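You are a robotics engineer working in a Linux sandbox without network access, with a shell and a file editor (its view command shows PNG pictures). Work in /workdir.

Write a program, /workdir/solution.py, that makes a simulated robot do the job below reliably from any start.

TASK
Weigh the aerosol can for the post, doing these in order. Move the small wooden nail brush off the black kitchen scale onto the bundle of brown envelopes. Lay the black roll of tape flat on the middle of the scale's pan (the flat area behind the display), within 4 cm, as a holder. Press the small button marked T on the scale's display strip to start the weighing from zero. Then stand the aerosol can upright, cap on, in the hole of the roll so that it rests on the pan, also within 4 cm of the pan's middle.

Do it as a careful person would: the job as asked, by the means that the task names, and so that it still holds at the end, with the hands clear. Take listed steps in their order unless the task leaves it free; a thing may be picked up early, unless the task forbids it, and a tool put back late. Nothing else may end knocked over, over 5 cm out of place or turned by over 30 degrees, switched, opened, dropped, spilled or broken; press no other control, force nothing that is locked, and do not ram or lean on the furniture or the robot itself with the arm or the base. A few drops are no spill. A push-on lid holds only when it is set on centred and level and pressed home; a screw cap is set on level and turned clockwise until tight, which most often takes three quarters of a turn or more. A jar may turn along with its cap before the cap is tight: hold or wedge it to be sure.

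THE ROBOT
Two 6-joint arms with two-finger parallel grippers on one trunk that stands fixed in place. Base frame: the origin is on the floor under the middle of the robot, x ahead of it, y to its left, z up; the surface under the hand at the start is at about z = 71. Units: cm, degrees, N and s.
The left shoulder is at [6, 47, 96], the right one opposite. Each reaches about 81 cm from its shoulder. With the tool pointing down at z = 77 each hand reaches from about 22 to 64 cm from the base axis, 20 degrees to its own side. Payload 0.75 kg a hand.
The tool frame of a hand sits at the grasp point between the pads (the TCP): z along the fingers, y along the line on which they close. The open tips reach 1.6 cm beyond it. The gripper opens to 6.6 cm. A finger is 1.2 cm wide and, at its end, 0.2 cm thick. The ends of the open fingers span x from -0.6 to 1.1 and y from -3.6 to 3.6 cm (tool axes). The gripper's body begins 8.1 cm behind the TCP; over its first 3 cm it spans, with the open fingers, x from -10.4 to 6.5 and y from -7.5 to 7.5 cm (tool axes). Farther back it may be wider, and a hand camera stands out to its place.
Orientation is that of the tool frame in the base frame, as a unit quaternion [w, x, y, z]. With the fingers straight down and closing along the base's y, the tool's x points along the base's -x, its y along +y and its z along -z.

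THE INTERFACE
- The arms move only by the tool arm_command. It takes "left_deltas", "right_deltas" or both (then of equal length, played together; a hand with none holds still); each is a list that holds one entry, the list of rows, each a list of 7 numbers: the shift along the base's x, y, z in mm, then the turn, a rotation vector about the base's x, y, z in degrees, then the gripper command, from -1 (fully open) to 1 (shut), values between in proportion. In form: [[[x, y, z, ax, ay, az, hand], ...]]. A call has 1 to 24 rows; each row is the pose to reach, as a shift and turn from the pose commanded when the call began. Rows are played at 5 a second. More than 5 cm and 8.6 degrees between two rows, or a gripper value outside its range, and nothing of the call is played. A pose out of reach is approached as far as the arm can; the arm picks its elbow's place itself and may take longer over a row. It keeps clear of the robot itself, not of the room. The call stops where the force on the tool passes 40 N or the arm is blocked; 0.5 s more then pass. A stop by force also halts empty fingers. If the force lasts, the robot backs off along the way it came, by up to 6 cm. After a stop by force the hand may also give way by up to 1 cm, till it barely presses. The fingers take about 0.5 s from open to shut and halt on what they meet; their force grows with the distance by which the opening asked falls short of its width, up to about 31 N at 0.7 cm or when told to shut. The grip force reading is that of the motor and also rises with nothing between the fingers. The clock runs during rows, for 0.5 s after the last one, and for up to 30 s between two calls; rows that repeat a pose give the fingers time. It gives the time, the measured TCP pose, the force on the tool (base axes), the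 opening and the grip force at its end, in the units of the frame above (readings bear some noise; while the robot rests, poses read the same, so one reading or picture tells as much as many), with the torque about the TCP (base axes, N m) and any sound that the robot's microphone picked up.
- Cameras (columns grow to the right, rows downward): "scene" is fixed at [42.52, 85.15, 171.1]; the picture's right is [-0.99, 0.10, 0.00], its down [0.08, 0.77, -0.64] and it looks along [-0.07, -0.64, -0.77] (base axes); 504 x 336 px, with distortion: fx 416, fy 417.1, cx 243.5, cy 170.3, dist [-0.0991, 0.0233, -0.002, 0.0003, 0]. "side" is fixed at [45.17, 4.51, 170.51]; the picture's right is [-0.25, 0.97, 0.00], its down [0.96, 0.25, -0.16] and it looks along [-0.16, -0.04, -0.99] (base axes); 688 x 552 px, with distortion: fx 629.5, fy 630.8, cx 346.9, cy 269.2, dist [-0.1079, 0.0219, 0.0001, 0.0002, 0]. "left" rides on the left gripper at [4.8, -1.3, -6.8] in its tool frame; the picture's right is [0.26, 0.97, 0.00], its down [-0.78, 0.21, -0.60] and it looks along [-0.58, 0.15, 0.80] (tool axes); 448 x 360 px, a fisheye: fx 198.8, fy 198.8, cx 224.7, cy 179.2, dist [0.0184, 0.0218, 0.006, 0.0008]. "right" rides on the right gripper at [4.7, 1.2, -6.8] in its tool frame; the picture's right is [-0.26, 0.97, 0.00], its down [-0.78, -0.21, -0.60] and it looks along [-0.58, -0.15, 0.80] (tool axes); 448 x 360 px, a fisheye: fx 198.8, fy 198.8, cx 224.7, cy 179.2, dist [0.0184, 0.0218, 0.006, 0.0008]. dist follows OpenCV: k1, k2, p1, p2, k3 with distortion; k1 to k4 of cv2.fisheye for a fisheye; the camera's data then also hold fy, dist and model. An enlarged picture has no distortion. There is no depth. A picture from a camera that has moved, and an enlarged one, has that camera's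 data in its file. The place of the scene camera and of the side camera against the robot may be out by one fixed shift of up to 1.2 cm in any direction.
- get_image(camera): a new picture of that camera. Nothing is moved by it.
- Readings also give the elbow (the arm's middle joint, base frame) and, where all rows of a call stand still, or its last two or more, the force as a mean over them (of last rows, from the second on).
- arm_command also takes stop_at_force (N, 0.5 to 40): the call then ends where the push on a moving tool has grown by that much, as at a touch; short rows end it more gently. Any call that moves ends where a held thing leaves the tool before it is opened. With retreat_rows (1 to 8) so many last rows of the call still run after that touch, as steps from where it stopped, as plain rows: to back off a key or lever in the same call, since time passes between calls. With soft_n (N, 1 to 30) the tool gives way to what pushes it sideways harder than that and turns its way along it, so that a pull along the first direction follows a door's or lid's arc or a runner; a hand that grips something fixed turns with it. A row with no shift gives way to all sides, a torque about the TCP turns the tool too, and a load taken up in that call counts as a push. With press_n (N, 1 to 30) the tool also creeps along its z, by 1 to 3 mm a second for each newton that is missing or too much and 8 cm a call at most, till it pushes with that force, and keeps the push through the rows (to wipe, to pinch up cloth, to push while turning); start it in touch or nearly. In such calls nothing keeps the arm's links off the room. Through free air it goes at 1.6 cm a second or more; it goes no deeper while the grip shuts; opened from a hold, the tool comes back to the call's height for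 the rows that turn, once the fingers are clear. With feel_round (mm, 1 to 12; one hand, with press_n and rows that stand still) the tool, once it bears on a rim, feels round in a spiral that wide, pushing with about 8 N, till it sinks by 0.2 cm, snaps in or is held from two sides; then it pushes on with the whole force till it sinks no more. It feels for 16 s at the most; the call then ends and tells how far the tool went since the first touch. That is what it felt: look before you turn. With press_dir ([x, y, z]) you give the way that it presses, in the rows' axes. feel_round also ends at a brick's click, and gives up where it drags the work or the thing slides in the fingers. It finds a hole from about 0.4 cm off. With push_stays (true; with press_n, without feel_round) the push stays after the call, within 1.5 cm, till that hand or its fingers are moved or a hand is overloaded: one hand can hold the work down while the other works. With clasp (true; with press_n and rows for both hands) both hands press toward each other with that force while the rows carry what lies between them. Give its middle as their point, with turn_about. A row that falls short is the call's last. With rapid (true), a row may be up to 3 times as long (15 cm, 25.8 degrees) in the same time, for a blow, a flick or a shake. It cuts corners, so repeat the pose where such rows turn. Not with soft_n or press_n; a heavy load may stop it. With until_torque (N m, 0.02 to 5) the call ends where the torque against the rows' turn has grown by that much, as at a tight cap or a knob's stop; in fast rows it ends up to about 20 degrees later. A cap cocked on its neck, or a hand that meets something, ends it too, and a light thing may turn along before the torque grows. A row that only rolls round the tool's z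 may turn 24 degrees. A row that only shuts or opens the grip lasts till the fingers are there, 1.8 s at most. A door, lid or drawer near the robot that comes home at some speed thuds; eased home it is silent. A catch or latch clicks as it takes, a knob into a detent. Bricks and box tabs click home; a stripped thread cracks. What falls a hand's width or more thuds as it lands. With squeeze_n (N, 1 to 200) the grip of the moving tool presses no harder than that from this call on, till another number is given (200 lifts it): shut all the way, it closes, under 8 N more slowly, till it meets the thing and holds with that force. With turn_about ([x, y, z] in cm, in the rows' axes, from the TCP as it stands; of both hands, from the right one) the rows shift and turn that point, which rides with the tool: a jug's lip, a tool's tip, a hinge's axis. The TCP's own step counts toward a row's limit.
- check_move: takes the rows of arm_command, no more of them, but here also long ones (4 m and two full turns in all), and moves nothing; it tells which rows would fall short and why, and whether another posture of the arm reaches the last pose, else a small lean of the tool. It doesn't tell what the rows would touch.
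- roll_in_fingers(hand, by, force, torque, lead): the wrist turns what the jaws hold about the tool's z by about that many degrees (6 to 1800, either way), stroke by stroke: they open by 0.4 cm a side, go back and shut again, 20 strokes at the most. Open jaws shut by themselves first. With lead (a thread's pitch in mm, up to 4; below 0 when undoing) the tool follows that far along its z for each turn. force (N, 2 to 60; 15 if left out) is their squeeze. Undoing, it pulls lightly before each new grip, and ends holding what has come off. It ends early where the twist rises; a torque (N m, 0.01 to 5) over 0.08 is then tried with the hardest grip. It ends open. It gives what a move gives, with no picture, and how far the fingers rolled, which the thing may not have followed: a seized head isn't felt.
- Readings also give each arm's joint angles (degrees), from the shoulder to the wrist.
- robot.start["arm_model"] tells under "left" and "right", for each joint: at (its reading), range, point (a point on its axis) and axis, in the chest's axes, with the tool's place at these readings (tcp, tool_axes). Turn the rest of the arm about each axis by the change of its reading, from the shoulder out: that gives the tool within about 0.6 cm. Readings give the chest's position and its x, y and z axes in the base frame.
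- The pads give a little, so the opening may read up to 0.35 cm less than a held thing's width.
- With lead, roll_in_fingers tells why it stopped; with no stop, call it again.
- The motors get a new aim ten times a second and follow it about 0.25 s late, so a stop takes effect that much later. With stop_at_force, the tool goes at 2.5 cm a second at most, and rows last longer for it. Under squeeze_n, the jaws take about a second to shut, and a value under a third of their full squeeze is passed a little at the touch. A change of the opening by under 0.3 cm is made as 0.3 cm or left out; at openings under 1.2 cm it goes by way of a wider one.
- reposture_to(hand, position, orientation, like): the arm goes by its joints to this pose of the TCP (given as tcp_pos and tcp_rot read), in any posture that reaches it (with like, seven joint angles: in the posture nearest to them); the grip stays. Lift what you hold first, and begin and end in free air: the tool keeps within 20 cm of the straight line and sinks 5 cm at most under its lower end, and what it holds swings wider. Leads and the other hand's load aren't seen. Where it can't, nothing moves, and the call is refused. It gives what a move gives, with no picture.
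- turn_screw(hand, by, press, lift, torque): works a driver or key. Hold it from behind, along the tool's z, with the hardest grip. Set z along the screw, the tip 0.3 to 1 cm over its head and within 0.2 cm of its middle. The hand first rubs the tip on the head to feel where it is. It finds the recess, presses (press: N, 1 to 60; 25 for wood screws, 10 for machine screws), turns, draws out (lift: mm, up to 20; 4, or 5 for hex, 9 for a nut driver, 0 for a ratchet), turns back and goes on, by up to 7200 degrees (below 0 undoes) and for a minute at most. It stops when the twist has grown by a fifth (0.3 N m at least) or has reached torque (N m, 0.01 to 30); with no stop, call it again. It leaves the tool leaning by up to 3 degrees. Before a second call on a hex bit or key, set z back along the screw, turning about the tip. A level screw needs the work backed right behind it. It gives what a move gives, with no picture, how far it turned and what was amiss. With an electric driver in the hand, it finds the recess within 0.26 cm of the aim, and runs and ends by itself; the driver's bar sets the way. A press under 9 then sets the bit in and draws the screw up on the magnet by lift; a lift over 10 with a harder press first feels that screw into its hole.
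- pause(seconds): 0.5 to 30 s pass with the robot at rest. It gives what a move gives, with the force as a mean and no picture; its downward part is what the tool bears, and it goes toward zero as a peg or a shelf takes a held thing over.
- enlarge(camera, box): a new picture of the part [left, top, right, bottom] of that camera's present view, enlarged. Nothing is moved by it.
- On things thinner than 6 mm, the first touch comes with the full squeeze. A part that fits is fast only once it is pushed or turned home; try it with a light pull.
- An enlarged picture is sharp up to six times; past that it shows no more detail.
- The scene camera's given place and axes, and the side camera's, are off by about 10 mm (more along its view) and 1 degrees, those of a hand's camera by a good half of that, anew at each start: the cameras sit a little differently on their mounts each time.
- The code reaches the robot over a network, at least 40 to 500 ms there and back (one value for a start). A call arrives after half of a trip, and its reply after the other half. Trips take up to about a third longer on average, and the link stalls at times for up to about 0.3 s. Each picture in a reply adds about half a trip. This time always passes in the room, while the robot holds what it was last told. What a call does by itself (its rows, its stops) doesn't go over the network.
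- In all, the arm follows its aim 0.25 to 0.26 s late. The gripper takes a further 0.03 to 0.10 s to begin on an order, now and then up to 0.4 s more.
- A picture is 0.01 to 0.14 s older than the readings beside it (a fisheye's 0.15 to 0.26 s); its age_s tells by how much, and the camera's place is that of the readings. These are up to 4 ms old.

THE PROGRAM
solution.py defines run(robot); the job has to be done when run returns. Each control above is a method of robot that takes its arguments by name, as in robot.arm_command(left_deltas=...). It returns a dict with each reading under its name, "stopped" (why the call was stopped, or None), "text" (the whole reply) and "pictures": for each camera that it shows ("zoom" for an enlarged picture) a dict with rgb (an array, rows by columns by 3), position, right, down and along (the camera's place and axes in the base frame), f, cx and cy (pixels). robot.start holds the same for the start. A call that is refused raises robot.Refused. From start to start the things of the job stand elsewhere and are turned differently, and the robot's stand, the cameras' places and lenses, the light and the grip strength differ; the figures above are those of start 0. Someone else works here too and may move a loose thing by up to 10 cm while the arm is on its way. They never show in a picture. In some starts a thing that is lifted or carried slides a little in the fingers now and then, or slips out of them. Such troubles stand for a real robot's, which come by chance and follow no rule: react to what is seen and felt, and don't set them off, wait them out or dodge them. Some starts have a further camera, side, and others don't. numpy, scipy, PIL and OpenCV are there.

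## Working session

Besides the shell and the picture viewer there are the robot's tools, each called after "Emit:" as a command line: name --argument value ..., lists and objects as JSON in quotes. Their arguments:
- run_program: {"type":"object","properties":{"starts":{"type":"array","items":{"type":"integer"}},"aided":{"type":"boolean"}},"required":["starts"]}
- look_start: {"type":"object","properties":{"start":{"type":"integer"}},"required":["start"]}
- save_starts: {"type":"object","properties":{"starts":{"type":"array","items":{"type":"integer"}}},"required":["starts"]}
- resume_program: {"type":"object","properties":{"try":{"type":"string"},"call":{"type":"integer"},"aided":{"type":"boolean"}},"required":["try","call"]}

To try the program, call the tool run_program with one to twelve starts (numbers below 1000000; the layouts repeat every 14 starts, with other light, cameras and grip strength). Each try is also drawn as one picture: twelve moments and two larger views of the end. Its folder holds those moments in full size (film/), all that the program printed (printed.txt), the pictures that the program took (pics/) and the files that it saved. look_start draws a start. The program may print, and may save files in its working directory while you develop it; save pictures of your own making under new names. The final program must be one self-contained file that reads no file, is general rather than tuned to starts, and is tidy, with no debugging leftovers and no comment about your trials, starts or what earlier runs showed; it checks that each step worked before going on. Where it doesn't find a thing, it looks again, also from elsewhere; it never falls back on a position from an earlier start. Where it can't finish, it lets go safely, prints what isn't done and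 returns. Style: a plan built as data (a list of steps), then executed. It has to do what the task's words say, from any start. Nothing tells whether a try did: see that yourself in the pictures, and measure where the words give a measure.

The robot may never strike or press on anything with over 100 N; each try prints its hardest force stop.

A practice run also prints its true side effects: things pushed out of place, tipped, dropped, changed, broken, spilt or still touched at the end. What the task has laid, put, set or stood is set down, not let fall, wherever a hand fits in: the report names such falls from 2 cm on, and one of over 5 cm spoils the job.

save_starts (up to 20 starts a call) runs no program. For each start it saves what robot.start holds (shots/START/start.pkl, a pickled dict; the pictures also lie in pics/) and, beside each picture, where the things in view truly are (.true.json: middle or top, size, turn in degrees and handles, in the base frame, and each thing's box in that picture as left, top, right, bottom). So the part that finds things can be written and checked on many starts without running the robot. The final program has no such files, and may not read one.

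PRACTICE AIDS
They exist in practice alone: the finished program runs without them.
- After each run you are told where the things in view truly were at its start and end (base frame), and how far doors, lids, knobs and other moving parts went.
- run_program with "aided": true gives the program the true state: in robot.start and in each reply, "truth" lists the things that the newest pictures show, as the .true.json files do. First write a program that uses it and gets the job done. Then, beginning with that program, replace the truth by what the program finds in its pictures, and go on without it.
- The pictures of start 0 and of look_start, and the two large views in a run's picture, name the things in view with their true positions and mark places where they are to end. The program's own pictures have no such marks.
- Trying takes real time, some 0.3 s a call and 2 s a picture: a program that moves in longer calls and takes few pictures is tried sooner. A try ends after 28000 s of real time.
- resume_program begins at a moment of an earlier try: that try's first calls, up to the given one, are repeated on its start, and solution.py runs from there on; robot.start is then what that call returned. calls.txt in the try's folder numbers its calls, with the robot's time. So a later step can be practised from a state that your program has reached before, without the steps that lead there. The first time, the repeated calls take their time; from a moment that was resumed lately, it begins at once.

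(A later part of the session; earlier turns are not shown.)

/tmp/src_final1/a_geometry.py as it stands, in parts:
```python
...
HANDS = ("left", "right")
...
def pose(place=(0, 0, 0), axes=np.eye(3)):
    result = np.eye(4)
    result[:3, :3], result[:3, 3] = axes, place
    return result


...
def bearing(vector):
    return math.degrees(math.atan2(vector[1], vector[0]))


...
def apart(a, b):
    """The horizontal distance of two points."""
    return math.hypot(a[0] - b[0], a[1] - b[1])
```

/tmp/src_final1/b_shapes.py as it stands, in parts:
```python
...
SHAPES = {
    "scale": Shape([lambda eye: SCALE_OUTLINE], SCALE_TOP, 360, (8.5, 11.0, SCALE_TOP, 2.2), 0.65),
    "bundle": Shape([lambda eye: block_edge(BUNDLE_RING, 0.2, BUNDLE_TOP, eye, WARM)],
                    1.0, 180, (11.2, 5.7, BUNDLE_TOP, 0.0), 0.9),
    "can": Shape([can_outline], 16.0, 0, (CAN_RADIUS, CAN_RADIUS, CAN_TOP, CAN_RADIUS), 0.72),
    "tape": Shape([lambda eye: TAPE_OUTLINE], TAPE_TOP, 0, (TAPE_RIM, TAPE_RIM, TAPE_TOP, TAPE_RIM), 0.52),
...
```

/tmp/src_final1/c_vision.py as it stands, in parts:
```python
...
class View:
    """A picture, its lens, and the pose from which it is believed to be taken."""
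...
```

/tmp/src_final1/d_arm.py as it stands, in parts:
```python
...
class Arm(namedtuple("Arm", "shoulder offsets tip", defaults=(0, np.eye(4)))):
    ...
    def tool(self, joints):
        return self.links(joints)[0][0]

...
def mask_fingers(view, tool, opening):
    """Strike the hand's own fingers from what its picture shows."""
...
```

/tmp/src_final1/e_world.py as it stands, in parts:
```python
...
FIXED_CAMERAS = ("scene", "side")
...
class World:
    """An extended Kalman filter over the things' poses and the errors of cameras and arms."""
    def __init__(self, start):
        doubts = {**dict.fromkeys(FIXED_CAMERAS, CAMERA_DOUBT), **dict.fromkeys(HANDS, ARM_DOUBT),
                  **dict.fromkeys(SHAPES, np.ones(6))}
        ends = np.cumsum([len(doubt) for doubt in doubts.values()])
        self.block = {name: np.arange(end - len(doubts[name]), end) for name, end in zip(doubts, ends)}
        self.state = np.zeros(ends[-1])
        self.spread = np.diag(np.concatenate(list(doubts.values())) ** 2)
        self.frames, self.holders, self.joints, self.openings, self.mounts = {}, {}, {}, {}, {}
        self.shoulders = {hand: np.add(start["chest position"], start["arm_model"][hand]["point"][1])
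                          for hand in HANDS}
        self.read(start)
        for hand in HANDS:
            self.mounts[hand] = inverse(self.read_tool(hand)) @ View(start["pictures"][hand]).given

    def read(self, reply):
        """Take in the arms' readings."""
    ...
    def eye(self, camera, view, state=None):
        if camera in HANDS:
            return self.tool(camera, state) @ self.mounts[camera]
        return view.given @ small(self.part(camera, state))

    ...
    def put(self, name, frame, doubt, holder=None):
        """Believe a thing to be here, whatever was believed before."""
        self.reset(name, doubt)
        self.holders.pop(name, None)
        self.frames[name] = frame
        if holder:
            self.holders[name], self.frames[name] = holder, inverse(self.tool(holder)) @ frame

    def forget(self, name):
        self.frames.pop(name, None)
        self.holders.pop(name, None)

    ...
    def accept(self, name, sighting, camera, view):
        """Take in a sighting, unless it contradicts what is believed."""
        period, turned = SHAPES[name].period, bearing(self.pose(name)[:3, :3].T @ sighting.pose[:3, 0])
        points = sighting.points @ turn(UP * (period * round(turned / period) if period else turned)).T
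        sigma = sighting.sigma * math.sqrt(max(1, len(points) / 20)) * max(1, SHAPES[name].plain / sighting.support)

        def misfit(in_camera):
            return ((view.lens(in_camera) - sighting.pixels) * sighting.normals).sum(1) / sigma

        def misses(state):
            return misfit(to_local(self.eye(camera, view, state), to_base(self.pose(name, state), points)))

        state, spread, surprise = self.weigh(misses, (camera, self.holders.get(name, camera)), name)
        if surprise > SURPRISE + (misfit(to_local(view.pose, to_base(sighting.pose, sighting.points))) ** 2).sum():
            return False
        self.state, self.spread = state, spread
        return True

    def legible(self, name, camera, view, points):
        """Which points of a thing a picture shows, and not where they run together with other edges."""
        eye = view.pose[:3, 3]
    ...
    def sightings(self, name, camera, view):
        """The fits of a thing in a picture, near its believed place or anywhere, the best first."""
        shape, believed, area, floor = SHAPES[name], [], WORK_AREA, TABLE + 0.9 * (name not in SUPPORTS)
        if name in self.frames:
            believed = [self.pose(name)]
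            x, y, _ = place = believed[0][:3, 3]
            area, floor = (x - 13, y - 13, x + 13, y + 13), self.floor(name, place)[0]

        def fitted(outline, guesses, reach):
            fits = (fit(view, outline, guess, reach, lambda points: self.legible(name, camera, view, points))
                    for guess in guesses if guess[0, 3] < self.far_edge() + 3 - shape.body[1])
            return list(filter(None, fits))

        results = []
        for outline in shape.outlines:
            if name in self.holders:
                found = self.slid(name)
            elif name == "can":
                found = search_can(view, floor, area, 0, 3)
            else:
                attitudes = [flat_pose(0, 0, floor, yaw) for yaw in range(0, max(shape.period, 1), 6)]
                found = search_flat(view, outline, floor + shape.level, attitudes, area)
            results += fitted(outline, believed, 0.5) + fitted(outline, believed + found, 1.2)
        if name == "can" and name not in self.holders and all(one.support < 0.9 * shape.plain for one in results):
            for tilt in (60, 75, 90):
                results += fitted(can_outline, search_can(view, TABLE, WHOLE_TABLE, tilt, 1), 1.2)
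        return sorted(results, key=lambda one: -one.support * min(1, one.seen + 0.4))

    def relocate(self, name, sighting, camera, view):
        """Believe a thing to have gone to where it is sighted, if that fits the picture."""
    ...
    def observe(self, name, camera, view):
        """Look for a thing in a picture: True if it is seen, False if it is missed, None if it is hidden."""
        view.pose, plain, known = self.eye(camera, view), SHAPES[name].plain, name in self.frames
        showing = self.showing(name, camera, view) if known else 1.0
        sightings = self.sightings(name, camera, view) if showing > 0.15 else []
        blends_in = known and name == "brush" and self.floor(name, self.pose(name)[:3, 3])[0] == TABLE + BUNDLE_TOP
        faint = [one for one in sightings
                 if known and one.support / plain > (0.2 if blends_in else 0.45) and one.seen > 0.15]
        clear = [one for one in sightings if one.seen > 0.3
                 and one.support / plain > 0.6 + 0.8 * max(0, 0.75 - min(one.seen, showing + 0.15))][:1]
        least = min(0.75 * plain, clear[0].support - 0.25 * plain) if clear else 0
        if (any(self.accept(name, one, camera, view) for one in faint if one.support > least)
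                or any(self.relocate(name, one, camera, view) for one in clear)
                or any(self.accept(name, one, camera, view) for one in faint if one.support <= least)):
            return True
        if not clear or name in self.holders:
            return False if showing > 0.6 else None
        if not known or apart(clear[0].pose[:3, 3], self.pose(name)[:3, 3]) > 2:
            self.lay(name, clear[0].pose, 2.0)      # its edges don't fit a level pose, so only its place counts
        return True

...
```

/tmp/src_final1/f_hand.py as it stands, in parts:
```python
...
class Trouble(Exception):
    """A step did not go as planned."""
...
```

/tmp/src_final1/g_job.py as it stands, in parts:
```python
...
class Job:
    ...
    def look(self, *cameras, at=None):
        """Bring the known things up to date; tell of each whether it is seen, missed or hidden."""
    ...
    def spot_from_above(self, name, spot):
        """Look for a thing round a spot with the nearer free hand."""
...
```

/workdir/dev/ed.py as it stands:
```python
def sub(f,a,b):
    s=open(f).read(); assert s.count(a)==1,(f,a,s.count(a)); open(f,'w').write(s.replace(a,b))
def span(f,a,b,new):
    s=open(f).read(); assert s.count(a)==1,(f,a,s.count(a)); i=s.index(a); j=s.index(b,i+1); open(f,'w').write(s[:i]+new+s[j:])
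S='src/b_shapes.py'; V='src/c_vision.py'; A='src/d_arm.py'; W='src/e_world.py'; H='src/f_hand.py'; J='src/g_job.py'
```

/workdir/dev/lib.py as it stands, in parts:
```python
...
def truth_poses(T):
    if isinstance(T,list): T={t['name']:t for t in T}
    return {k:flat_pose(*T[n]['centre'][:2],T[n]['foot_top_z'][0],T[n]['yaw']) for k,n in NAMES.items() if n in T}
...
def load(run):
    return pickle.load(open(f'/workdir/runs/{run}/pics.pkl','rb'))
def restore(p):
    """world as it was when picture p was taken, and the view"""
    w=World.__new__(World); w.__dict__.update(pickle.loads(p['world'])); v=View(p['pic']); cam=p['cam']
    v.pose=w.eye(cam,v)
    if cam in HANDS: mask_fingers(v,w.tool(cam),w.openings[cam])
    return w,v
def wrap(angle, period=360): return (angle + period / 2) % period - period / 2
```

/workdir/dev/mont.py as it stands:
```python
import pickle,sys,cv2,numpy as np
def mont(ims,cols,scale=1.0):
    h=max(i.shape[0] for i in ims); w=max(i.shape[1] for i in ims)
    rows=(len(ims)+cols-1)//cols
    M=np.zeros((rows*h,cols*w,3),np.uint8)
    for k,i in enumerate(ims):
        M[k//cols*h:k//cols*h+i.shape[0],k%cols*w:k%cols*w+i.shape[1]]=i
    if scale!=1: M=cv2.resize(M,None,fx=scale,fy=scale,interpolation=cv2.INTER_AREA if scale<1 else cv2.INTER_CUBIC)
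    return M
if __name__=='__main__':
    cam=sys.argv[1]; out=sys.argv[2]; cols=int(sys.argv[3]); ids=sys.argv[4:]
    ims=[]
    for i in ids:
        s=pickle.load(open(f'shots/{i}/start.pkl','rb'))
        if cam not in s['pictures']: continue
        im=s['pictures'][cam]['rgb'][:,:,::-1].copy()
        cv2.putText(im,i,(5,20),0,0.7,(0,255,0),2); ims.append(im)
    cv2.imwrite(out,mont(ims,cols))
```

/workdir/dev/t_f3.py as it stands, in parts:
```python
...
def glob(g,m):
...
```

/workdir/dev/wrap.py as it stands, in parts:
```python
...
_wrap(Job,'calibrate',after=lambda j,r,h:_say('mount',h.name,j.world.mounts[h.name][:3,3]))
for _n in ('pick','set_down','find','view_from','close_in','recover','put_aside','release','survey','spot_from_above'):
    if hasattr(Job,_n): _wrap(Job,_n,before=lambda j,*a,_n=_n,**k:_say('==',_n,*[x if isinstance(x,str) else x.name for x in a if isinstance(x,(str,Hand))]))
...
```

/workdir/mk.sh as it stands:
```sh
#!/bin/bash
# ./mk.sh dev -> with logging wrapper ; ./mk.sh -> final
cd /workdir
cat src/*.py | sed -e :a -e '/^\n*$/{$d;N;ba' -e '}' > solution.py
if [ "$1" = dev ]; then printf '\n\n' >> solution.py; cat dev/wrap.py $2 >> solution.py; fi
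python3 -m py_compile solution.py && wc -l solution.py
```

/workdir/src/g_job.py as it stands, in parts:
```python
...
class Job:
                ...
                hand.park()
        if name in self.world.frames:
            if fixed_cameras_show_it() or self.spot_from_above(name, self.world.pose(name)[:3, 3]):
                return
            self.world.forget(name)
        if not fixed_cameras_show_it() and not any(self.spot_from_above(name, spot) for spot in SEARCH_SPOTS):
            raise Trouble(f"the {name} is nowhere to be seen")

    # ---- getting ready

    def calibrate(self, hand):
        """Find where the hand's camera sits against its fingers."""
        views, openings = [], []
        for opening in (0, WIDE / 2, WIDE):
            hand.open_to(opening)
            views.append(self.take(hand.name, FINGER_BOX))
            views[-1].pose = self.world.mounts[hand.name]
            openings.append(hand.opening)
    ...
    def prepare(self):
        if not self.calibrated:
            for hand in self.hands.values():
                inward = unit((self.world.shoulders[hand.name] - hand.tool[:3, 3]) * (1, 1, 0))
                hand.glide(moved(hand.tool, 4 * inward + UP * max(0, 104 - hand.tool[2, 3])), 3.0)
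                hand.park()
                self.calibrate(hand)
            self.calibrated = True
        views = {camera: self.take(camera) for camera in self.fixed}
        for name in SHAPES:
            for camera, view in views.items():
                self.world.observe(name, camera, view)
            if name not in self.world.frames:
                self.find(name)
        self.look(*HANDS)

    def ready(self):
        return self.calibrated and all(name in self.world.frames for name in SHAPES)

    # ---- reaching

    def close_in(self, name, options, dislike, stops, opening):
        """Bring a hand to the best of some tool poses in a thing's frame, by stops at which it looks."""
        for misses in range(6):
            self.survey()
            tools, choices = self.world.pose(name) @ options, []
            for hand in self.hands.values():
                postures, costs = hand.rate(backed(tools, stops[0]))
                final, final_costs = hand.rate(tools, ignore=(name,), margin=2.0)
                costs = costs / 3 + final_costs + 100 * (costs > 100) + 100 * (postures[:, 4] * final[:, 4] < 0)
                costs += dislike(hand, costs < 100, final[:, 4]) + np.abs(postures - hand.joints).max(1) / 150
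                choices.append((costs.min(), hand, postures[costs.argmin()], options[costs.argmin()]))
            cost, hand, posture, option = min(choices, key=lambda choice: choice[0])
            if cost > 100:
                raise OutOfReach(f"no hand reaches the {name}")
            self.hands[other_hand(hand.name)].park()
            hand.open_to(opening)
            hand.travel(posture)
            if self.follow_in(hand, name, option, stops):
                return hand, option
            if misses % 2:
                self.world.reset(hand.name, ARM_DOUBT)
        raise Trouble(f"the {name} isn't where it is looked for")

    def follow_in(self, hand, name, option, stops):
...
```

```bash
cd /workdir && ./mk.sh >/dev/null; cat runs/034_start116/pics/021_scene.json | head -c 500; echo; cat > /tmp/t116.py <<'EOF'
exec(open('dev/lib.py').read())
P=load('036_start116')
def pic(n):
    f=f'runs/034_start116/pics/{n}'; j=json.load(open(f+'.json')); j['rgb']=cv2.imread(f+'.png')[:,:,::-1].copy(); return j
w=World.__new__(World); w.__dict__.update(pickle.loads(P[6]['world']))
def view(n):
    cam=n[4:]; v=View(pic(n)); v.pose=w.eye(cam,v)
    if cam in HANDS: mask_fingers(v,w.tool(cam),w.openings[cam])
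    return cam,v
def obs(name,cam,v):
    v.pose=w.eye(cam,v); S=w.sightings(name,cam,v); r=w.observe(name,cam,v)
    print(cam,name,r,[(s.pose[:3,3].round(1).tolist(),round(bearing(s.pose[:3,0])),round(s.support/SHAPES[name].plain,2),round(s.seen,2)) for s in S[:3]], w.pose(name)[:3,3] if name in w.frames else '')
V=[view('021_scene'),view('022_side')]
for name in SHAPES:
    for cam,v in V: obs(name,cam,v)
for n in ('023_left','024_right','025_scene','026_side'):
    cam,v=view(n)
    for name in ('scale','brush'):
        if name in w.frames: obs(name,cam,v)
EOF
python3 /tmp/t116.py | cut -c1-220
```

```text
{"position": [72.71, 52.43, 146.05], "right": [-0.8092, 0.5875, 0.0], "down": [0.4359, 0.6004, -0.6704], "along": [-0.3939, -0.5425, -0.742], "f": 373.0, "cx": 243.5, "cy": 170.3, "fy": 374.0, "dist": [-0.0991, 0.0233, -0.002, 0.0003, 0], "model": "radial", "age_s": 0.067}
scene scale True [([41.0, 4.6, 70.9], -89, np.float64(1.01), np.float64(1.0)), ([24.9, -48.3, 70.8], -91, np.float64(0.44), np.float64(1.0)), ([60.4, -24.0, 70.9], -107, np.float64(0.2), np.float64(1.0))] [41.29  4.77 71
side scale True [([41.6, 4.3, 72.0], -90, np.float64(0.78), np.float64(1.0)), ([41.6, 4.3, 72.0], -90, np.float64(0.78), np.float64(1.0)), ([41.6, 4.3, 72.0], -90, np.float64(0.78), np.float64(1.0))] [41.28  4.77 71.  ]
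scene bundle True [([47.5, 30.6, 71.0], 21, np.float64(0.96), np.float64(0.83))] [47.23 30.67 71.  ]
side bundle True [([47.4, 30.7, 72.6], 20, np.float64(1.01), np.float64(1.0)), ([47.4, 30.7, 72.7], 20, np.float64(1.01), np.float64(1.0)), ([47.4, 30.7, 72.7], 20, np.float64(1.01), np.float64(1.0))] [47.04 30.05 71.01]
scene can True [([55.2, -16.8, 70.8], 0, np.float64(1.16), np.float64(1.0))] [ 55.43 -16.85  71.  ]
side can True [([55.3, -16.9, 71.3], 0, np.float64(1.04), np.float64(1.0)), ([55.3, -16.8, 71.4], 0, np.float64(1.04), np.float64(1.0)), ([55.3, -16.8, 71.4], 0, np.float64(1.04), np.float64(1.0))] [ 55.48 -16.82  71.  ]
scene tape True [([33.4, -14.9, 72.1], 0, np.float64(0.77), np.float64(1.0)), ([50.6, -35.6, 72.1], 0, np.float64(0.4), np.float64(0.54)), ([51.7, -30.1, 72.4], 0, np.float64(0.14), np.float64(0.38))] [ 32.96 -15.67  71.
side tape True [([32.9, -15.7, 72.1], 0, np.float64(1.1), np.float64(1.0)), ([32.9, -15.7, 72.1], 0, np.float64(1.09), np.float64(1.0)), ([32.9, -15.7, 72.1], 0, np.float64(1.09), np.float64(1.0))] [ 32.93 -15.52  71.  ]
scene brush True [([55.9, -22.7, 72.4], 79, np.float64(1.05), np.float64(0.39)), ([37.4, 8.9, 71.6], 14, np.float64(0.82), np.float64(1.0)), ([56.2, -17.6, 71.9], 92, np.float64(0.91), np.float64(0.39))] [ 55.62 -24.    
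side brush None [([57.6, -20.0, 70.8], 85, np.float64(0.61), np.float64(0.39)), ([58.1, -14.5, 71.1], 87, np.float64(0.29), np.float64(0.63)), ([56.0, -24.0, 71.3], 77, np.float64(0.14), np.float64(0.54))] [ 55.62 -24.  
left scale True [([45.3, 3.7, 71.7], -88, np.float64(0.73), np.float64(0.65)), ([28.6, 2.5, 71.5], 99, np.float64(0.63), np.float64(0.71)), ([28.4, 3.9, 71.2], 87, np.float64(0.48), np.float64(0.72))] [41.36  5.31 71.  ]
left brush None [] [ 55.77 -23.37  71.  ]
right scale True [([40.2, 2.1, 71.2], -89, np.float64(1.18), np.float64(0.68)), ([37.4, 2.9, 71.4], -170, np.float64(0.46), np.float64(0.8)), ([34.3, -1.6, 70.7], -7, np.float64(0.33), np.float64(0.42))] [41.18  4.85 71.
right brush False [([68.8, -30.8, 71.9], 97, np.float64(0.29), np.float64(1.0)), ([55.4, -24.0, 71.7], 79, np.float64(0.17), np.float64(1.0)), ([55.4, -24.0, 71.7], 79, np.float64(0.16), np.float64(1.0))] [ 55.63 -23.82 
scene scale True [([41.2, 4.9, 71.2], -90, np.float64(1.02), np.float64(1.0)), ([41.2, 4.9, 71.2], -90, np.float64(1.02), np.float64(1.0)), ([41.2, 4.9, 71.2], -90, np.float64(1.02), np.float64(1.0))] [41.2   4.85 71.  ]
scene brush True [([55.6, -23.7, 70.9], 80, np.float64(1.03), np.float64(0.37)), ([55.6, -23.7, 70.8], 80, np.float64(1.02), np.float64(0.37)), ([55.8, -23.0, 71.6], 80, np.float64(1.02), np.float64(0.37))] [ 55.65 -23.7
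side scale True [([41.2, 4.8, 70.1], -90, np.float64(0.78), np.float64(1.0)), ([41.3, 4.8, 70.1], -90, np.float64(0.78), np.float64(1.0)), ([41.3, 4.8, 70.1], -90, np.float64(0.78), np.float64(1.0))] [41.16  4.81 71.  ]
side brush None [([57.9, -20.0, 70.7], 89, np.float64(0.57), np.float64(0.43)), ([56.9, -19.7, 70.5], 91, np.float64(0.59), np.float64(0.24)), ([58.1, -14.1, 70.9], 86, np.float64(0.28), np.float64(0.63))] [ 55.6  -23.85
```

```bash
cd /workdir; cp /tmp/t116.py dev/t116.py; cat > dev/t_first.py <<'EOF'
# first finding: best true and best false sighting per camera, over logged aided runs
exec(open('dev/lib.py').read())
runs=[r[5:] for r in sorted(glob.glob('runs/0[123][0-9]_start*')) if os.path.exists(r+'/pics.pkl') and r[5:8] not in('028','029') and r[5:8]>='011']
seen_starts=set(); out=[]
runs=[r for r in runs if not (r[4:] in seen_starts or seen_starts.add(r[4:]))][int(sys.argv[1])::2]
for run in runs:
    P=load(run); T={}
    for p in P[:12]: T.update(p['truth'])
    for p in P[:8]: T.update(p['truth'])
    TP=truth_poses(T)
    for p in [p for p in P[:8] if p['cam'] in FIXED_CAMERAS][:2]:
        w,v=restore(p); cam=p['cam']
        for name in SHAPES:
            v.pose=w.eye(cam,v); S=w.sightings(name,cam,v)
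            if name in TP:
                for s in S: out.append((run,cam,name,apart(s.pose[:3,3],TP[name][:3,3])<4.5,s.support/SHAPES[name].plain,s.seen))
                good=[s for s in S if apart(s.pose[:3,3],TP[name][:3,3])<4.5]
                if not good: out.append((run,cam,name,True,0,0))
                else: w.relocate(name,good[0],cam,v)
            else: w.observe(name,cam,v)
pickle.dump(out,open(f'/tmp/first{sys.argv[1]}.pkl','wb'))
EOF
(OMP_NUM_THREADS=1 python3 dev/t_first.py 0 & OMP_NUM_THREADS=1 python3 dev/t_first.py 1; wait) 2>&1 | tail -5; cat > dev/t_first2.py <<'EOF'
import pickle,numpy as np,collections
R=sum((pickle.load(open(f'/tmp/first{i}.pkl','rb')) for i in (0,1)),[])
print(len({r[0] for r in R}),'runs')
for name in ('scale','bundle','can','tape','brush'):
    best=collections.defaultdict(lambda:(0,0))
    for r in R:
        if r[2]==name and r[3]: best[r[:2]]=max(best[r[:2]],r[4:])
    b=np.array(list(best.values()))
    print(name,'true n',len(b),'support pct1,5,50',np.percentile(b[:,0],(1,5,50)).round(2),'<.6:',(b[:,0]<.6).sum(),'seen<.6:',((b[:,1]<.6)&(b[:,0]>=.6)).sum())
    F=sorted([r for r in R if r[2]==name and not r[3] and r[5]>.3],key=lambda r:-r[4])[:6]
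    print('   false',[(r[0][9:],r[1][:2],round(float(r[4]),2),round(float(r[5]),2)) for r in F])
EOF
python3 dev/t_first2.py
```

```text
69 runs
scale true n 125 support pct1,5,50 [0.67 0.73 1.12] <.6: 1 seen<.6: 0
   false [('0', 'sc', 0.87, 0.73), ('36', 'sc', 0.84, 0.76), ('28', 'sc', 0.83, 1.0), ('42', 'sc', 0.79, 1.0), ('28', 'sc', 0.74, 1.0), ('62', 'sc', 0.73, 1.0)]
bundle true n 125 support pct1,5,50 [0.76 0.88 1.  ] <.6: 1 seen<.6: 0
   false [('44', 'sc', 0.5, 0.86), ('46', 'sc', 0.47, 0.81), ('10', 'sc', 0.27, 1.0), ('52', 'sc', 0.24, 0.79), ('27', 'sc', 0.24, 0.69), ('87', 'sc', 0.24, 0.71)]
can true n 125 support pct1,5,50 [0.25 0.51 1.06] <.6: 8 seen<.6: 0
   false [('19', 'sc', 0.98, 1.0), ('44', 'si', 0.36, 1.0), ('59', 'si', 0.33, 1.0), ('35', 'si', 0.32, 1.0), ('25', 'si', 0.31, 1.0), ('25', 'si', 0.31, 1.0)]
tape true n 125 support pct1,5,50 [0.45 0.63 0.95] <.6: 5 seen<.6: 0
   false [('28', 'sc', 0.52, 0.72), ('52', 'sc', 0.51, 0.65), ('20', 'sc', 0.51, 0.57), ('42', 'sc', 0.51, 0.68), ('31', 'sc', 0.46, 0.66), ('48', 'sc', 0.46, 0.43)]
brush true n 125 support pct1,5,50 [0.79 0.85 1.02] <.6: 0 seen<.6: 0
   false [('104', 'sc', 1.09, 0.39), ('29', 'sc', 1.09, 0.37), ('87', 'sc', 1.07, 0.37), ('116', 'sc', 1.05, 0.39), ('35', 'sc', 1.05, 0.37), ('19', 'sc', 1.03, 0.37)]
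```

```bash
cd /workdir && python3 - <<'EOF'
import pickle,collections
R=sum((pickle.load(open(f'/tmp/first{i}.pkl','rb')) for i in (0,1)),[])
for name in ('scale','can','tape'):
    D=collections.defaultdict(lambda:[0,0])
    for r in R:
        if r[2]==name and r[5]>.6: D[r[:2]][r[3]]=max(D[r[:2]][r[3]],r[4])
    print(name,[(k[0][9:],k[1][:2],round(float(t),2),round(float(f),2)) for k,(f,t) in sorted(D.items(),key=lambda kv:kv[1][1]-kv[1][0]) if f>.6][:6])
exec(open('dev/ed.py').read())
sub(W,'''        self.frames, self.holders, self.joints, self.openings, self.mounts = {}, {}, {}, {}, {}
''','''        self.frames, self.holders, self.joints, self.openings, self.mounts = {}, {}, {}, {}, {}
        self.witnesses = {name: set() for name in SHAPES}       # the cameras that have plainly seen a thing
        self.mirages = {name: [] for name in SHAPES}            # where something else was taken for it
''')
sub(W,'''        self.holders.pop(name, None)

    def loosen''','''        self.holders.pop(name, None)
        self.witnesses[name].clear()

    def loosen''')
sub(W,'''        self.state, self.spread = state, spread
        return True
''','''        self.state, self.spread = state, spread
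        if sighting.support > 0.65 * SHAPES[name].plain and sighting.seen > 0.4:
            self.witnesses[name].add(camera)
        return True
''')
sub(W,'''        return sorted(results, key=lambda one: -one.support * min(1, one.seen + 0.4))
''','''        if camera in FIXED_CAMERAS and not believed:
            results = [one for one in results if all(apart(one.pose[:3, 3], spot) > 4 for spot in self.mirages[name])]
        return sorted(results, key=lambda one: -one.support * min(1, one.seen + 0.4))
''')
sub(W,'''        clear = [one for one in sightings if one.seen > 0.3
''','''        clear = [one for one in sightings if one.seen > (0.3 if camera in HANDS or name in self.holders else 0.6)
''')
sub(J,'''    # ---- getting ready
''','''    def verify(self, name):
        """Look at a thing from close by, and give up the belief in its place if it isn't there."""
        place = self.world.pose(name)[:3, 3]
        if not self.spot_from_above(name, place):
            self.world.mirages[name].append(place)
            self.world.forget(name)
            raise Trouble(f"the {name} isn't where it seemed to be")

    # ---- getting ready
''')
sub(J,'''        self.look(*HANDS)

    def ready(self):
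        return self.calibrated and all(name in self.world.frames for name in SHAPES)
''','''        self.look(*HANDS)
        for name in SHAPES:
            if len(self.world.witnesses[name]) < 2 and name not in self.world.holders:
                self.verify(name)

    def ready(self):
        return self.calibrated and all(name in self.world.frames for name in SHAPES)
''')
sub(J,'''            if cost > 100:
                raise OutOfReach''','''            if cost > 100:
                self.verify(name)
                raise OutOfReach''')
sub(J,'''        raise Trouble(f"the {name} isn't where it is looked for")
''','''        self.verify(name)
        raise Trouble(f"the {name} is lost from sight on the way to it")
''')
sub('dev/t116.py',"def view(n):","w.witnesses={n:set() for n in SHAPES}; w.mirages={n:[] for n in SHAPES}\ndef view(n):")
sub('dev/lib.py',"w=World.__new__(World); w.__dict__","w=World.__new__(World); w.witnesses={n:set() for n in SHAPES}; w.mirages={n:[] for n in SHAPES}; w.__dict__")
sub('dev/wrap.py',"'survey','spot_from_above')","'survey','spot_from_above','verify')")
EOF
echo "print(w.witnesses)" >> dev/t116.py; python3 dev/t116.py | grep "brush" | sed 's/\[(.*)\]//' | cut -c1-250
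```

```text
scale [('76', 'sc', 0.66, 0.61), ('5', 'sc', 0.88, 0.64), ('40', 'sc', 1.0, 0.64), ('0', 'sc', 1.27, 0.87), ('8', 'sc', 1.12, 0.69), ('36', 'sc', 1.26, 0.84)]
can [('19', 'sc', 1.06, 0.98)]
tape []
scene brush True  [37.99  9.56 72.8 ]
side brush True  [38.1   9.76 72.81]
left brush True  [38.15 10.61 72.82]
right brush True  [38.15  9.81 72.83]
scene brush True  [38.18  9.8  72.83]
side brush True  [38.13  9.8  72.83]
{'scale': {'left', 'scene', 'side', 'right'}, 'bundle': {'scene', 'side'}, 'can': {'scene', 'side'}, 'tape': {'scene', 'side'}, 'brush': {'left', 'scene', 'side', 'right'}}
```

```bash
cd /workdir && cat mk.sh && wc -l src/* && cat src/e_world.py
```

```text
#!/bin/bash
# ./mk.sh dev -> with logging wrapper ; ./mk.sh -> final
cd /workdir
cat src/*.py | sed -e :a -e '/^\n*$/{$d;N;ba' -e '}' > solution.py
if [ "$1" = dev ]; then printf '\n\n' >> solution.py; cat dev/wrap.py $2 >> solution.py; fi
python3 -m py_compile solution.py && wc -l solution.py
   88 src/a_geometry.py
  142 src/b_shapes.py
  197 src/c_vision.py
  132 src/d_arm.py
  274 src/e_world.py
  211 src/f_hand.py
  522 src/g_job.py
 1566 total
# ---------------------------------------------------------------- what is believed about the room

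FIXED_CAMERAS = ("scene", "side")
SUPPORTS = ("scale", "bundle")
WORK_AREA, WHOLE_TABLE = (19, -52, 82, 52), (15, -75, 82, 75)
PLATFORM = (pose((-12.5, 0, 0)), (30.0, 70.0, 83.5, 0.0))       # the robot's own stand
FAR_GOODS = (30.0, 70.0, 86.0, 0.0)                             # the boxes on the table beyond the scale


def six(cm, degrees):
    return np.repeat([cm, degrees], 3).astype(float)


CAMERA_DOUBT = six(1.4, 1.0)
WOBBLE = six(0.15, 0.35)        # the part of an arm's error that changes as it moves
ARM_DOUBT = np.r_[0.7, 1.0, 1.0, 2.5, 2.5, 2.5, 0.5, 0.5, 0.5, six(0.25, 0.6), WOBBLE]
SIGHTING_DOUBT = six(0.07, 0.7)
SURPRISE = 13.0                 # a sighting that disagrees more than this shows a thing that has moved


class World:
    """An extended Kalman filter over the things' poses and the errors of cameras and arms."""

    def __init__(self, start):
        doubts = {**dict.fromkeys(FIXED_CAMERAS, CAMERA_DOUBT), **dict.fromkeys(HANDS, ARM_DOUBT),
                  **dict.fromkeys(SHAPES, np.ones(6))}
        ends = np.cumsum([len(doubt) for doubt in doubts.values()])
        self.block = {name: np.arange(end - len(doubts[name]), end) for name, end in zip(doubts, ends)}
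        self.state = np.zeros(ends[-1])
        self.spread = np.diag(np.concatenate(list(doubts.values())) ** 2)
        self.frames, self.holders, self.joints, self.openings, self.mounts = {}, {}, {}, {}, {}
        self.witnesses = {name: set() for name in SHAPES}       # the cameras that have plainly seen a thing
        self.mirages = {name: [] for name in SHAPES}            # where something else was taken for it
        self.shoulders = {hand: np.add(start["chest position"], start["arm_model"][hand]["point"][1])
                          for hand in HANDS}
        self.read(start)
        for hand in HANDS:
            self.mounts[hand] = inverse(self.read_tool(hand)) @ View(start["pictures"][hand]).given

    def read(self, reply):
        """Take in the arms' readings."""
        for hand in HANDS:
            joints = np.delete(reply[hand + "_joint angles"], 2) * JOINT_SIGNS[hand]
            kept = math.exp(-np.abs(joints - self.joints.get(hand, joints)).max() / 12)
            self.joints[hand], self.openings[hand] = joints, reply[hand + "_opening"]
            wobble = self.block[hand][-6:]
            self.state[wobble] *= kept
            self.spread[wobble] *= kept
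            self.spread[:, wobble] *= kept
            self.spread[wobble, wobble] += (1 - kept * kept) * WOBBLE ** 2

    def part(self, name, state=None):
        return (self.state if state is None else state)[self.block[name]]

    def read_tool(self, hand):
        return Arm(self.shoulders[hand]).tool(self.joints[hand])

    def arm(self, hand, state=None):
        errors = self.part(hand, state)
        return Arm(self.shoulders[hand] + errors[6:9], errors[:6], small(errors[9:15] + errors[15:]))

    def tool(self, hand, state=None):
        return self.arm(hand, state).tool(self.joints[hand])

    def eye(self, camera, view, state=None):
        if camera in HANDS:
            return self.tool(camera, state) @ self.mounts[camera]
        return view.given @ small(self.part(camera, state))

    def pose(self, name, state=None):
        frame = self.frames[name] @ small(self.part(name, state))
        return self.tool(self.holders[name], state) @ frame if name in self.holders else frame

    def reset(self, name, doubt):
        """Drop all that was learnt about a thing or an arm."""
        block = self.block[name]
        self.state[block] = self.spread[block] = self.spread[:, block] = 0
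        self.spread[block, block] = np.square(doubt)

    def put(self, name, frame, doubt, holder=None):
        """Believe a thing to be here, whatever was believed before."""
        self.reset(name, doubt)
        self.holders.pop(name, None)
        self.frames[name] = frame
        if holder:
            self.holders[name], self.frames[name] = holder, inverse(self.tool(holder)) @ frame

    def forget(self, name):
        self.frames.pop(name, None)
        self.holders.pop(name, None)
        self.witnesses[name].clear()

    def loosen(self, name, doubt):
        self.spread[self.block[name], self.block[name]] += np.square(doubt)

    def floor(self, name, place):
        """The height of what a thing at this place lies on, and whether it surely lies flat on that."""
        for other in SUPPORTS:
            if other in self.frames and name not in SUPPORTS:
                body = SHAPES[other].body
                gap = beside(place, self.pose(other), body)
                if gap < SHAPES[name].body[1]:
                    return TABLE + body[2], gap < -0.8
        return TABLE, True

    def lay(self, name, frame, doubt):
        """Believe a thing to rest within doubt (cm) of here."""
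        floor, flat = self.floor(name, frame[:3, 3])
        if flat and not (name == "can" and toppled(frame)):
            self.put(name, flat_pose(*frame[:2, 3], floor, bearing(frame[:3, 0])), (doubt, doubt, 0.06, 0.3, 0.3, 10))
        else:
            self.put(name, frame, six(doubt, 12))

    def weigh(self, misses, sources, name):
        """The state and spread that a measurement of a thing leads to, and how unlikely it is."""
        state, block = self.state, self.block[name]
        for _ in range(3):
            miss = misses(state)
            slopes = np.zeros((len(miss), len(state)))
            for i in np.concatenate([self.block[source] for source in {name, *sources}]):
                slopes[:, i] = (misses(state + 1e-3 * (np.arange(len(state)) == i)) - miss) / 1e-3
            news = slopes @ (state - self.state) - miss
            blur = slopes[:, block] * SIGHTING_DOUBT
            precision = np.linalg.inv(slopes @ self.spread @ slopes.T + blur @ blur.T + np.eye(len(miss)))
            gain = self.spread @ slopes.T @ precision
            state = self.state + gain @ news
        spread = self.spread - gain @ slopes @ self.spread
        return state, (spread + spread.T) / 2, news @ precision @ news

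    def accept(self, name, sighting, camera, view):
        """Take in a sighting, unless it contradicts what is believed."""
        period, turned = SHAPES[name].period, bearing(self.pose(name)[:3, :3].T @ sighting.pose[:3, 0])
        points = sighting.points @ turn(UP * (period * round(turned / period) if period else turned)).T
        sigma = sighting.sigma * math.sqrt(max(1, len(points) / 20)) * max(1, SHAPES[name].plain / sighting.support)

        def misfit(in_camera):
            return ((view.lens(in_camera) - sighting.pixels) * sighting.normals).sum(1) / sigma

        def misses(state):
            return misfit(to_local(self.eye(camera, view, state), to_base(self.pose(name, state), points)))

        state, spread, surprise = self.weigh(misses, (camera, self.holders.get(name, camera)), name)
        if surprise > SURPRISE + (misfit(to_local(view.pose, to_base(sighting.pose, sighting.points))) ** 2).sum():
            return False
        self.state, self.spread = state, spread
        if sighting.support > 0.65 * SHAPES[name].plain and sighting.seen > 0.4:
            self.witnesses[name].add(camera)
        return True

    def legible(self, name, camera, view, points):
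        """Which points of a thing a picture shows, and not where they run together with other edges."""
        eye = view.pose[:3, 3]
        rays = unit(eye - points)
        plain = (rays[:, 2] > 0.42) | (name == "can") | (self.holders.get(name) == camera)
        if name == "brush" and "bundle" in self.frames:
            behind = points - rays * ((points[:, 2] - TABLE - 1) / np.maximum(rays[:, 2], 0.1))[:, None]
            plain &= np.abs(beside(behind, self.pose("bundle"), SHAPES["bundle"].body)) > 0.7
        return plain & view.shows(view.project(points)) & self.in_sight(points, eye, (name, camera))

    def showing(self, name, camera, view):
        """The share of a thing's outline that a picture ought to show, if it is where it is believed."""
        frame = self.pose(name)
        outline = SHAPES[name].outlines[0](to_local(frame, view.pose[:3, 3]))
        return self.legible(name, camera, view, to_base(frame, outline.points)).mean()

    def slid(self, name):
        """Poses that a held thing may have taken by sliding down or swinging in the fingers."""
        frame, tool = self.pose(name), self.tool(self.holders[name])
        if name == "can":
            return [moved(frame, -UP * drop) for drop in np.arange(1.5, 10, 1.5)]
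        return [tool @ pose(axes=turn((0, swing, 0))) @ inverse(tool) @ frame for swing in (-36, -24, -12, 12, 24, 36)]

    def sightings(self, name, camera, view):
        """The fits of a thing in a picture, near its believed place or anywhere, the best first."""
        shape, believed, area, floor = SHAPES[name], [], WORK_AREA, TABLE + 0.9 * (name not in SUPPORTS)
        if name in self.frames:
            believed = [self.pose(name)]
            x, y, _ = place = believed[0][:3, 3]
            area, floor = (x - 13, y - 13, x + 13, y + 13), self.floor(name, place)[0]

        def fitted(outline, guesses, reach):
            fits = (fit(view, outline, guess, reach, lambda points: self.legible(name, camera, view, points))
                    for guess in guesses if guess[0, 3] < self.far_edge() + 3 - shape.body[1])
            return list(filter(None, fits))

        results = []
        for outline in shape.outlines:
            if name in self.holders:
                found = self.slid(name)
            elif name == "can":
                found = search_can(view, floor, area, 0, 3)
            else:
                attitudes = [flat_pose(0, 0, floor, yaw) for yaw in range(0, max(shape.period, 1), 6)]
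                found = search_flat(view, outline, floor + shape.level, attitudes, area)
            results += fitted(outline, believed, 0.5) + fitted(outline, believed + found, 1.2)
        if name == "can" and name not in self.holders and all(one.support < 0.9 * shape.plain for one in results):
            for tilt in (60, 75, 90):
                results += fitted(can_outline, search_can(view, TABLE, WHOLE_TABLE, tilt, 1), 1.2)
        if camera in FIXED_CAMERAS and not believed:
            results = [one for one in results if all(apart(one.pose[:3, 3], spot) > 4 for spot in self.mirages[name])]
        return sorted(results, key=lambda one: -one.support * min(1, one.seen + 0.4))

    def relocate(self, name, sighting, camera, view):
        """Believe a thing to have gone to where it is sighted, if that fits the picture."""
        before = self.state.copy(), self.spread.copy(), dict(self.frames)
        if name in self.holders:
            self.put(name, sighting.pose, six(1.5, 10), self.holders[name])
        else:
            self.lay(name, sighting.pose, 5.0)
        if self.accept(name, sighting, camera, view):
            return True
        self.state, self.spread, self.frames = before
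        return False

    def observe(self, name, camera, view):
        """Look for a thing in a picture: True if it is seen, False if it is missed, None if it is hidden."""
        view.pose, plain, known = self.eye(camera, view), SHAPES[name].plain, name in self.frames
        showing = self.showing(name, camera, view) if known else 1.0
        sightings = self.sightings(name, camera, view) if showing > 0.15 else []
        blends_in = known and name == "brush" and self.floor(name, self.pose(name)[:3, 3])[0] == TABLE + BUNDLE_TOP
        faint = [one for one in sightings
                 if known and one.support / plain > (0.2 if blends_in else 0.45) and one.seen > 0.15]
        clear = [one for one in sightings if one.seen > (0.3 if camera in HANDS or name in self.holders else 0.6)
                 and one.support / plain > 0.6 + 0.8 * max(0, 0.75 - min(one.seen, showing + 0.15))][:1]
        least = min(0.75 * plain, clear[0].support - 0.25 * plain) if clear else 0
        if (any(self.accept(name, one, camera, view) for one in faint if one.support > least)
                or any(self.relocate(name, one, camera, view) for one in clear)
                or any(self.accept(name, one, camera, view) for one in faint if one.support <= least)):
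            return True
        if not clear or name in self.holders:
            return False if showing > 0.6 else None
        if not known or apart(clear[0].pose[:3, 3], self.pose(name)[:3, 3]) > 2:
            self.lay(name, clear[0].pose, 2.0)      # its edges don't fit a level pose, so only its place counts
        return True

    def far_edge(self):
        """Where the boxes on the far table begin."""
        return self.pose("scale")[0, 3] + 27 if "scale" in self.frames else WORK_AREA[2]

    def bodies(self, ignore=()):
        return [(self.pose(name), SHAPES[name].body) for name in self.frames if name not in ignore]

    def arm_balls(self, hand):
        centres, radii = self.arm(hand).hull(self.joints[hand], np.r_[PALM_BALLS, finger_balls(self.openings[hand])])
        return centres[0], radii

    def in_sight(self, points, eye, ignore):
        """Which points no other thing and no arm hides from an eye."""
        rays, lengths = unit(eye - points), np.linalg.norm(eye - points, axis=1)[:, None]
        steps = np.minimum(np.geomspace(0.8, 40, 18), lengths)
        clear = np.ones(len(points), bool)
        for frame, body in self.bodies(ignore):
            clear &= outside(points[:, None] + rays[:, None] * steps[..., None], frame, body).min(1) > 0.1
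        for centres, radii in (self.arm_balls(hand) for hand in HANDS if hand not in ignore):
            offsets = centres - points[:, None]
            along = np.clip((offsets * rays[:, None]).sum(2), 0, lengths)
            clear &= (np.linalg.norm(offsets - along[..., None] * rays[:, None], axis=2) > radii).all(1)
        return clear

    def clearance(self, hand, joints, balls, ignore=()):
        """For each posture, the gap between the arm with these balls on its tool and all else."""
        centres, radii = self.arm(hand).hull(joints, balls)
        bodies = [PLATFORM, (pose((self.far_edge() + FAR_GOODS[0], 0, 0)), FAR_GOODS), *self.bodies(ignore)]
        gaps = [centres[..., 2] - TABLE] + [outside(centres, frame, body) for frame, body in bodies]
        if other_hand(hand) not in ignore:
            gaps += [np.linalg.norm(centres - centre, axis=2) - size - 2
                     for centre, size in zip(*self.arm_balls(other_hand(hand)))]
        return (np.min(gaps, 0) - radii).min(1)


def other_hand(hand):
    return HANDS[1 - HANDS.index(hand)]
```

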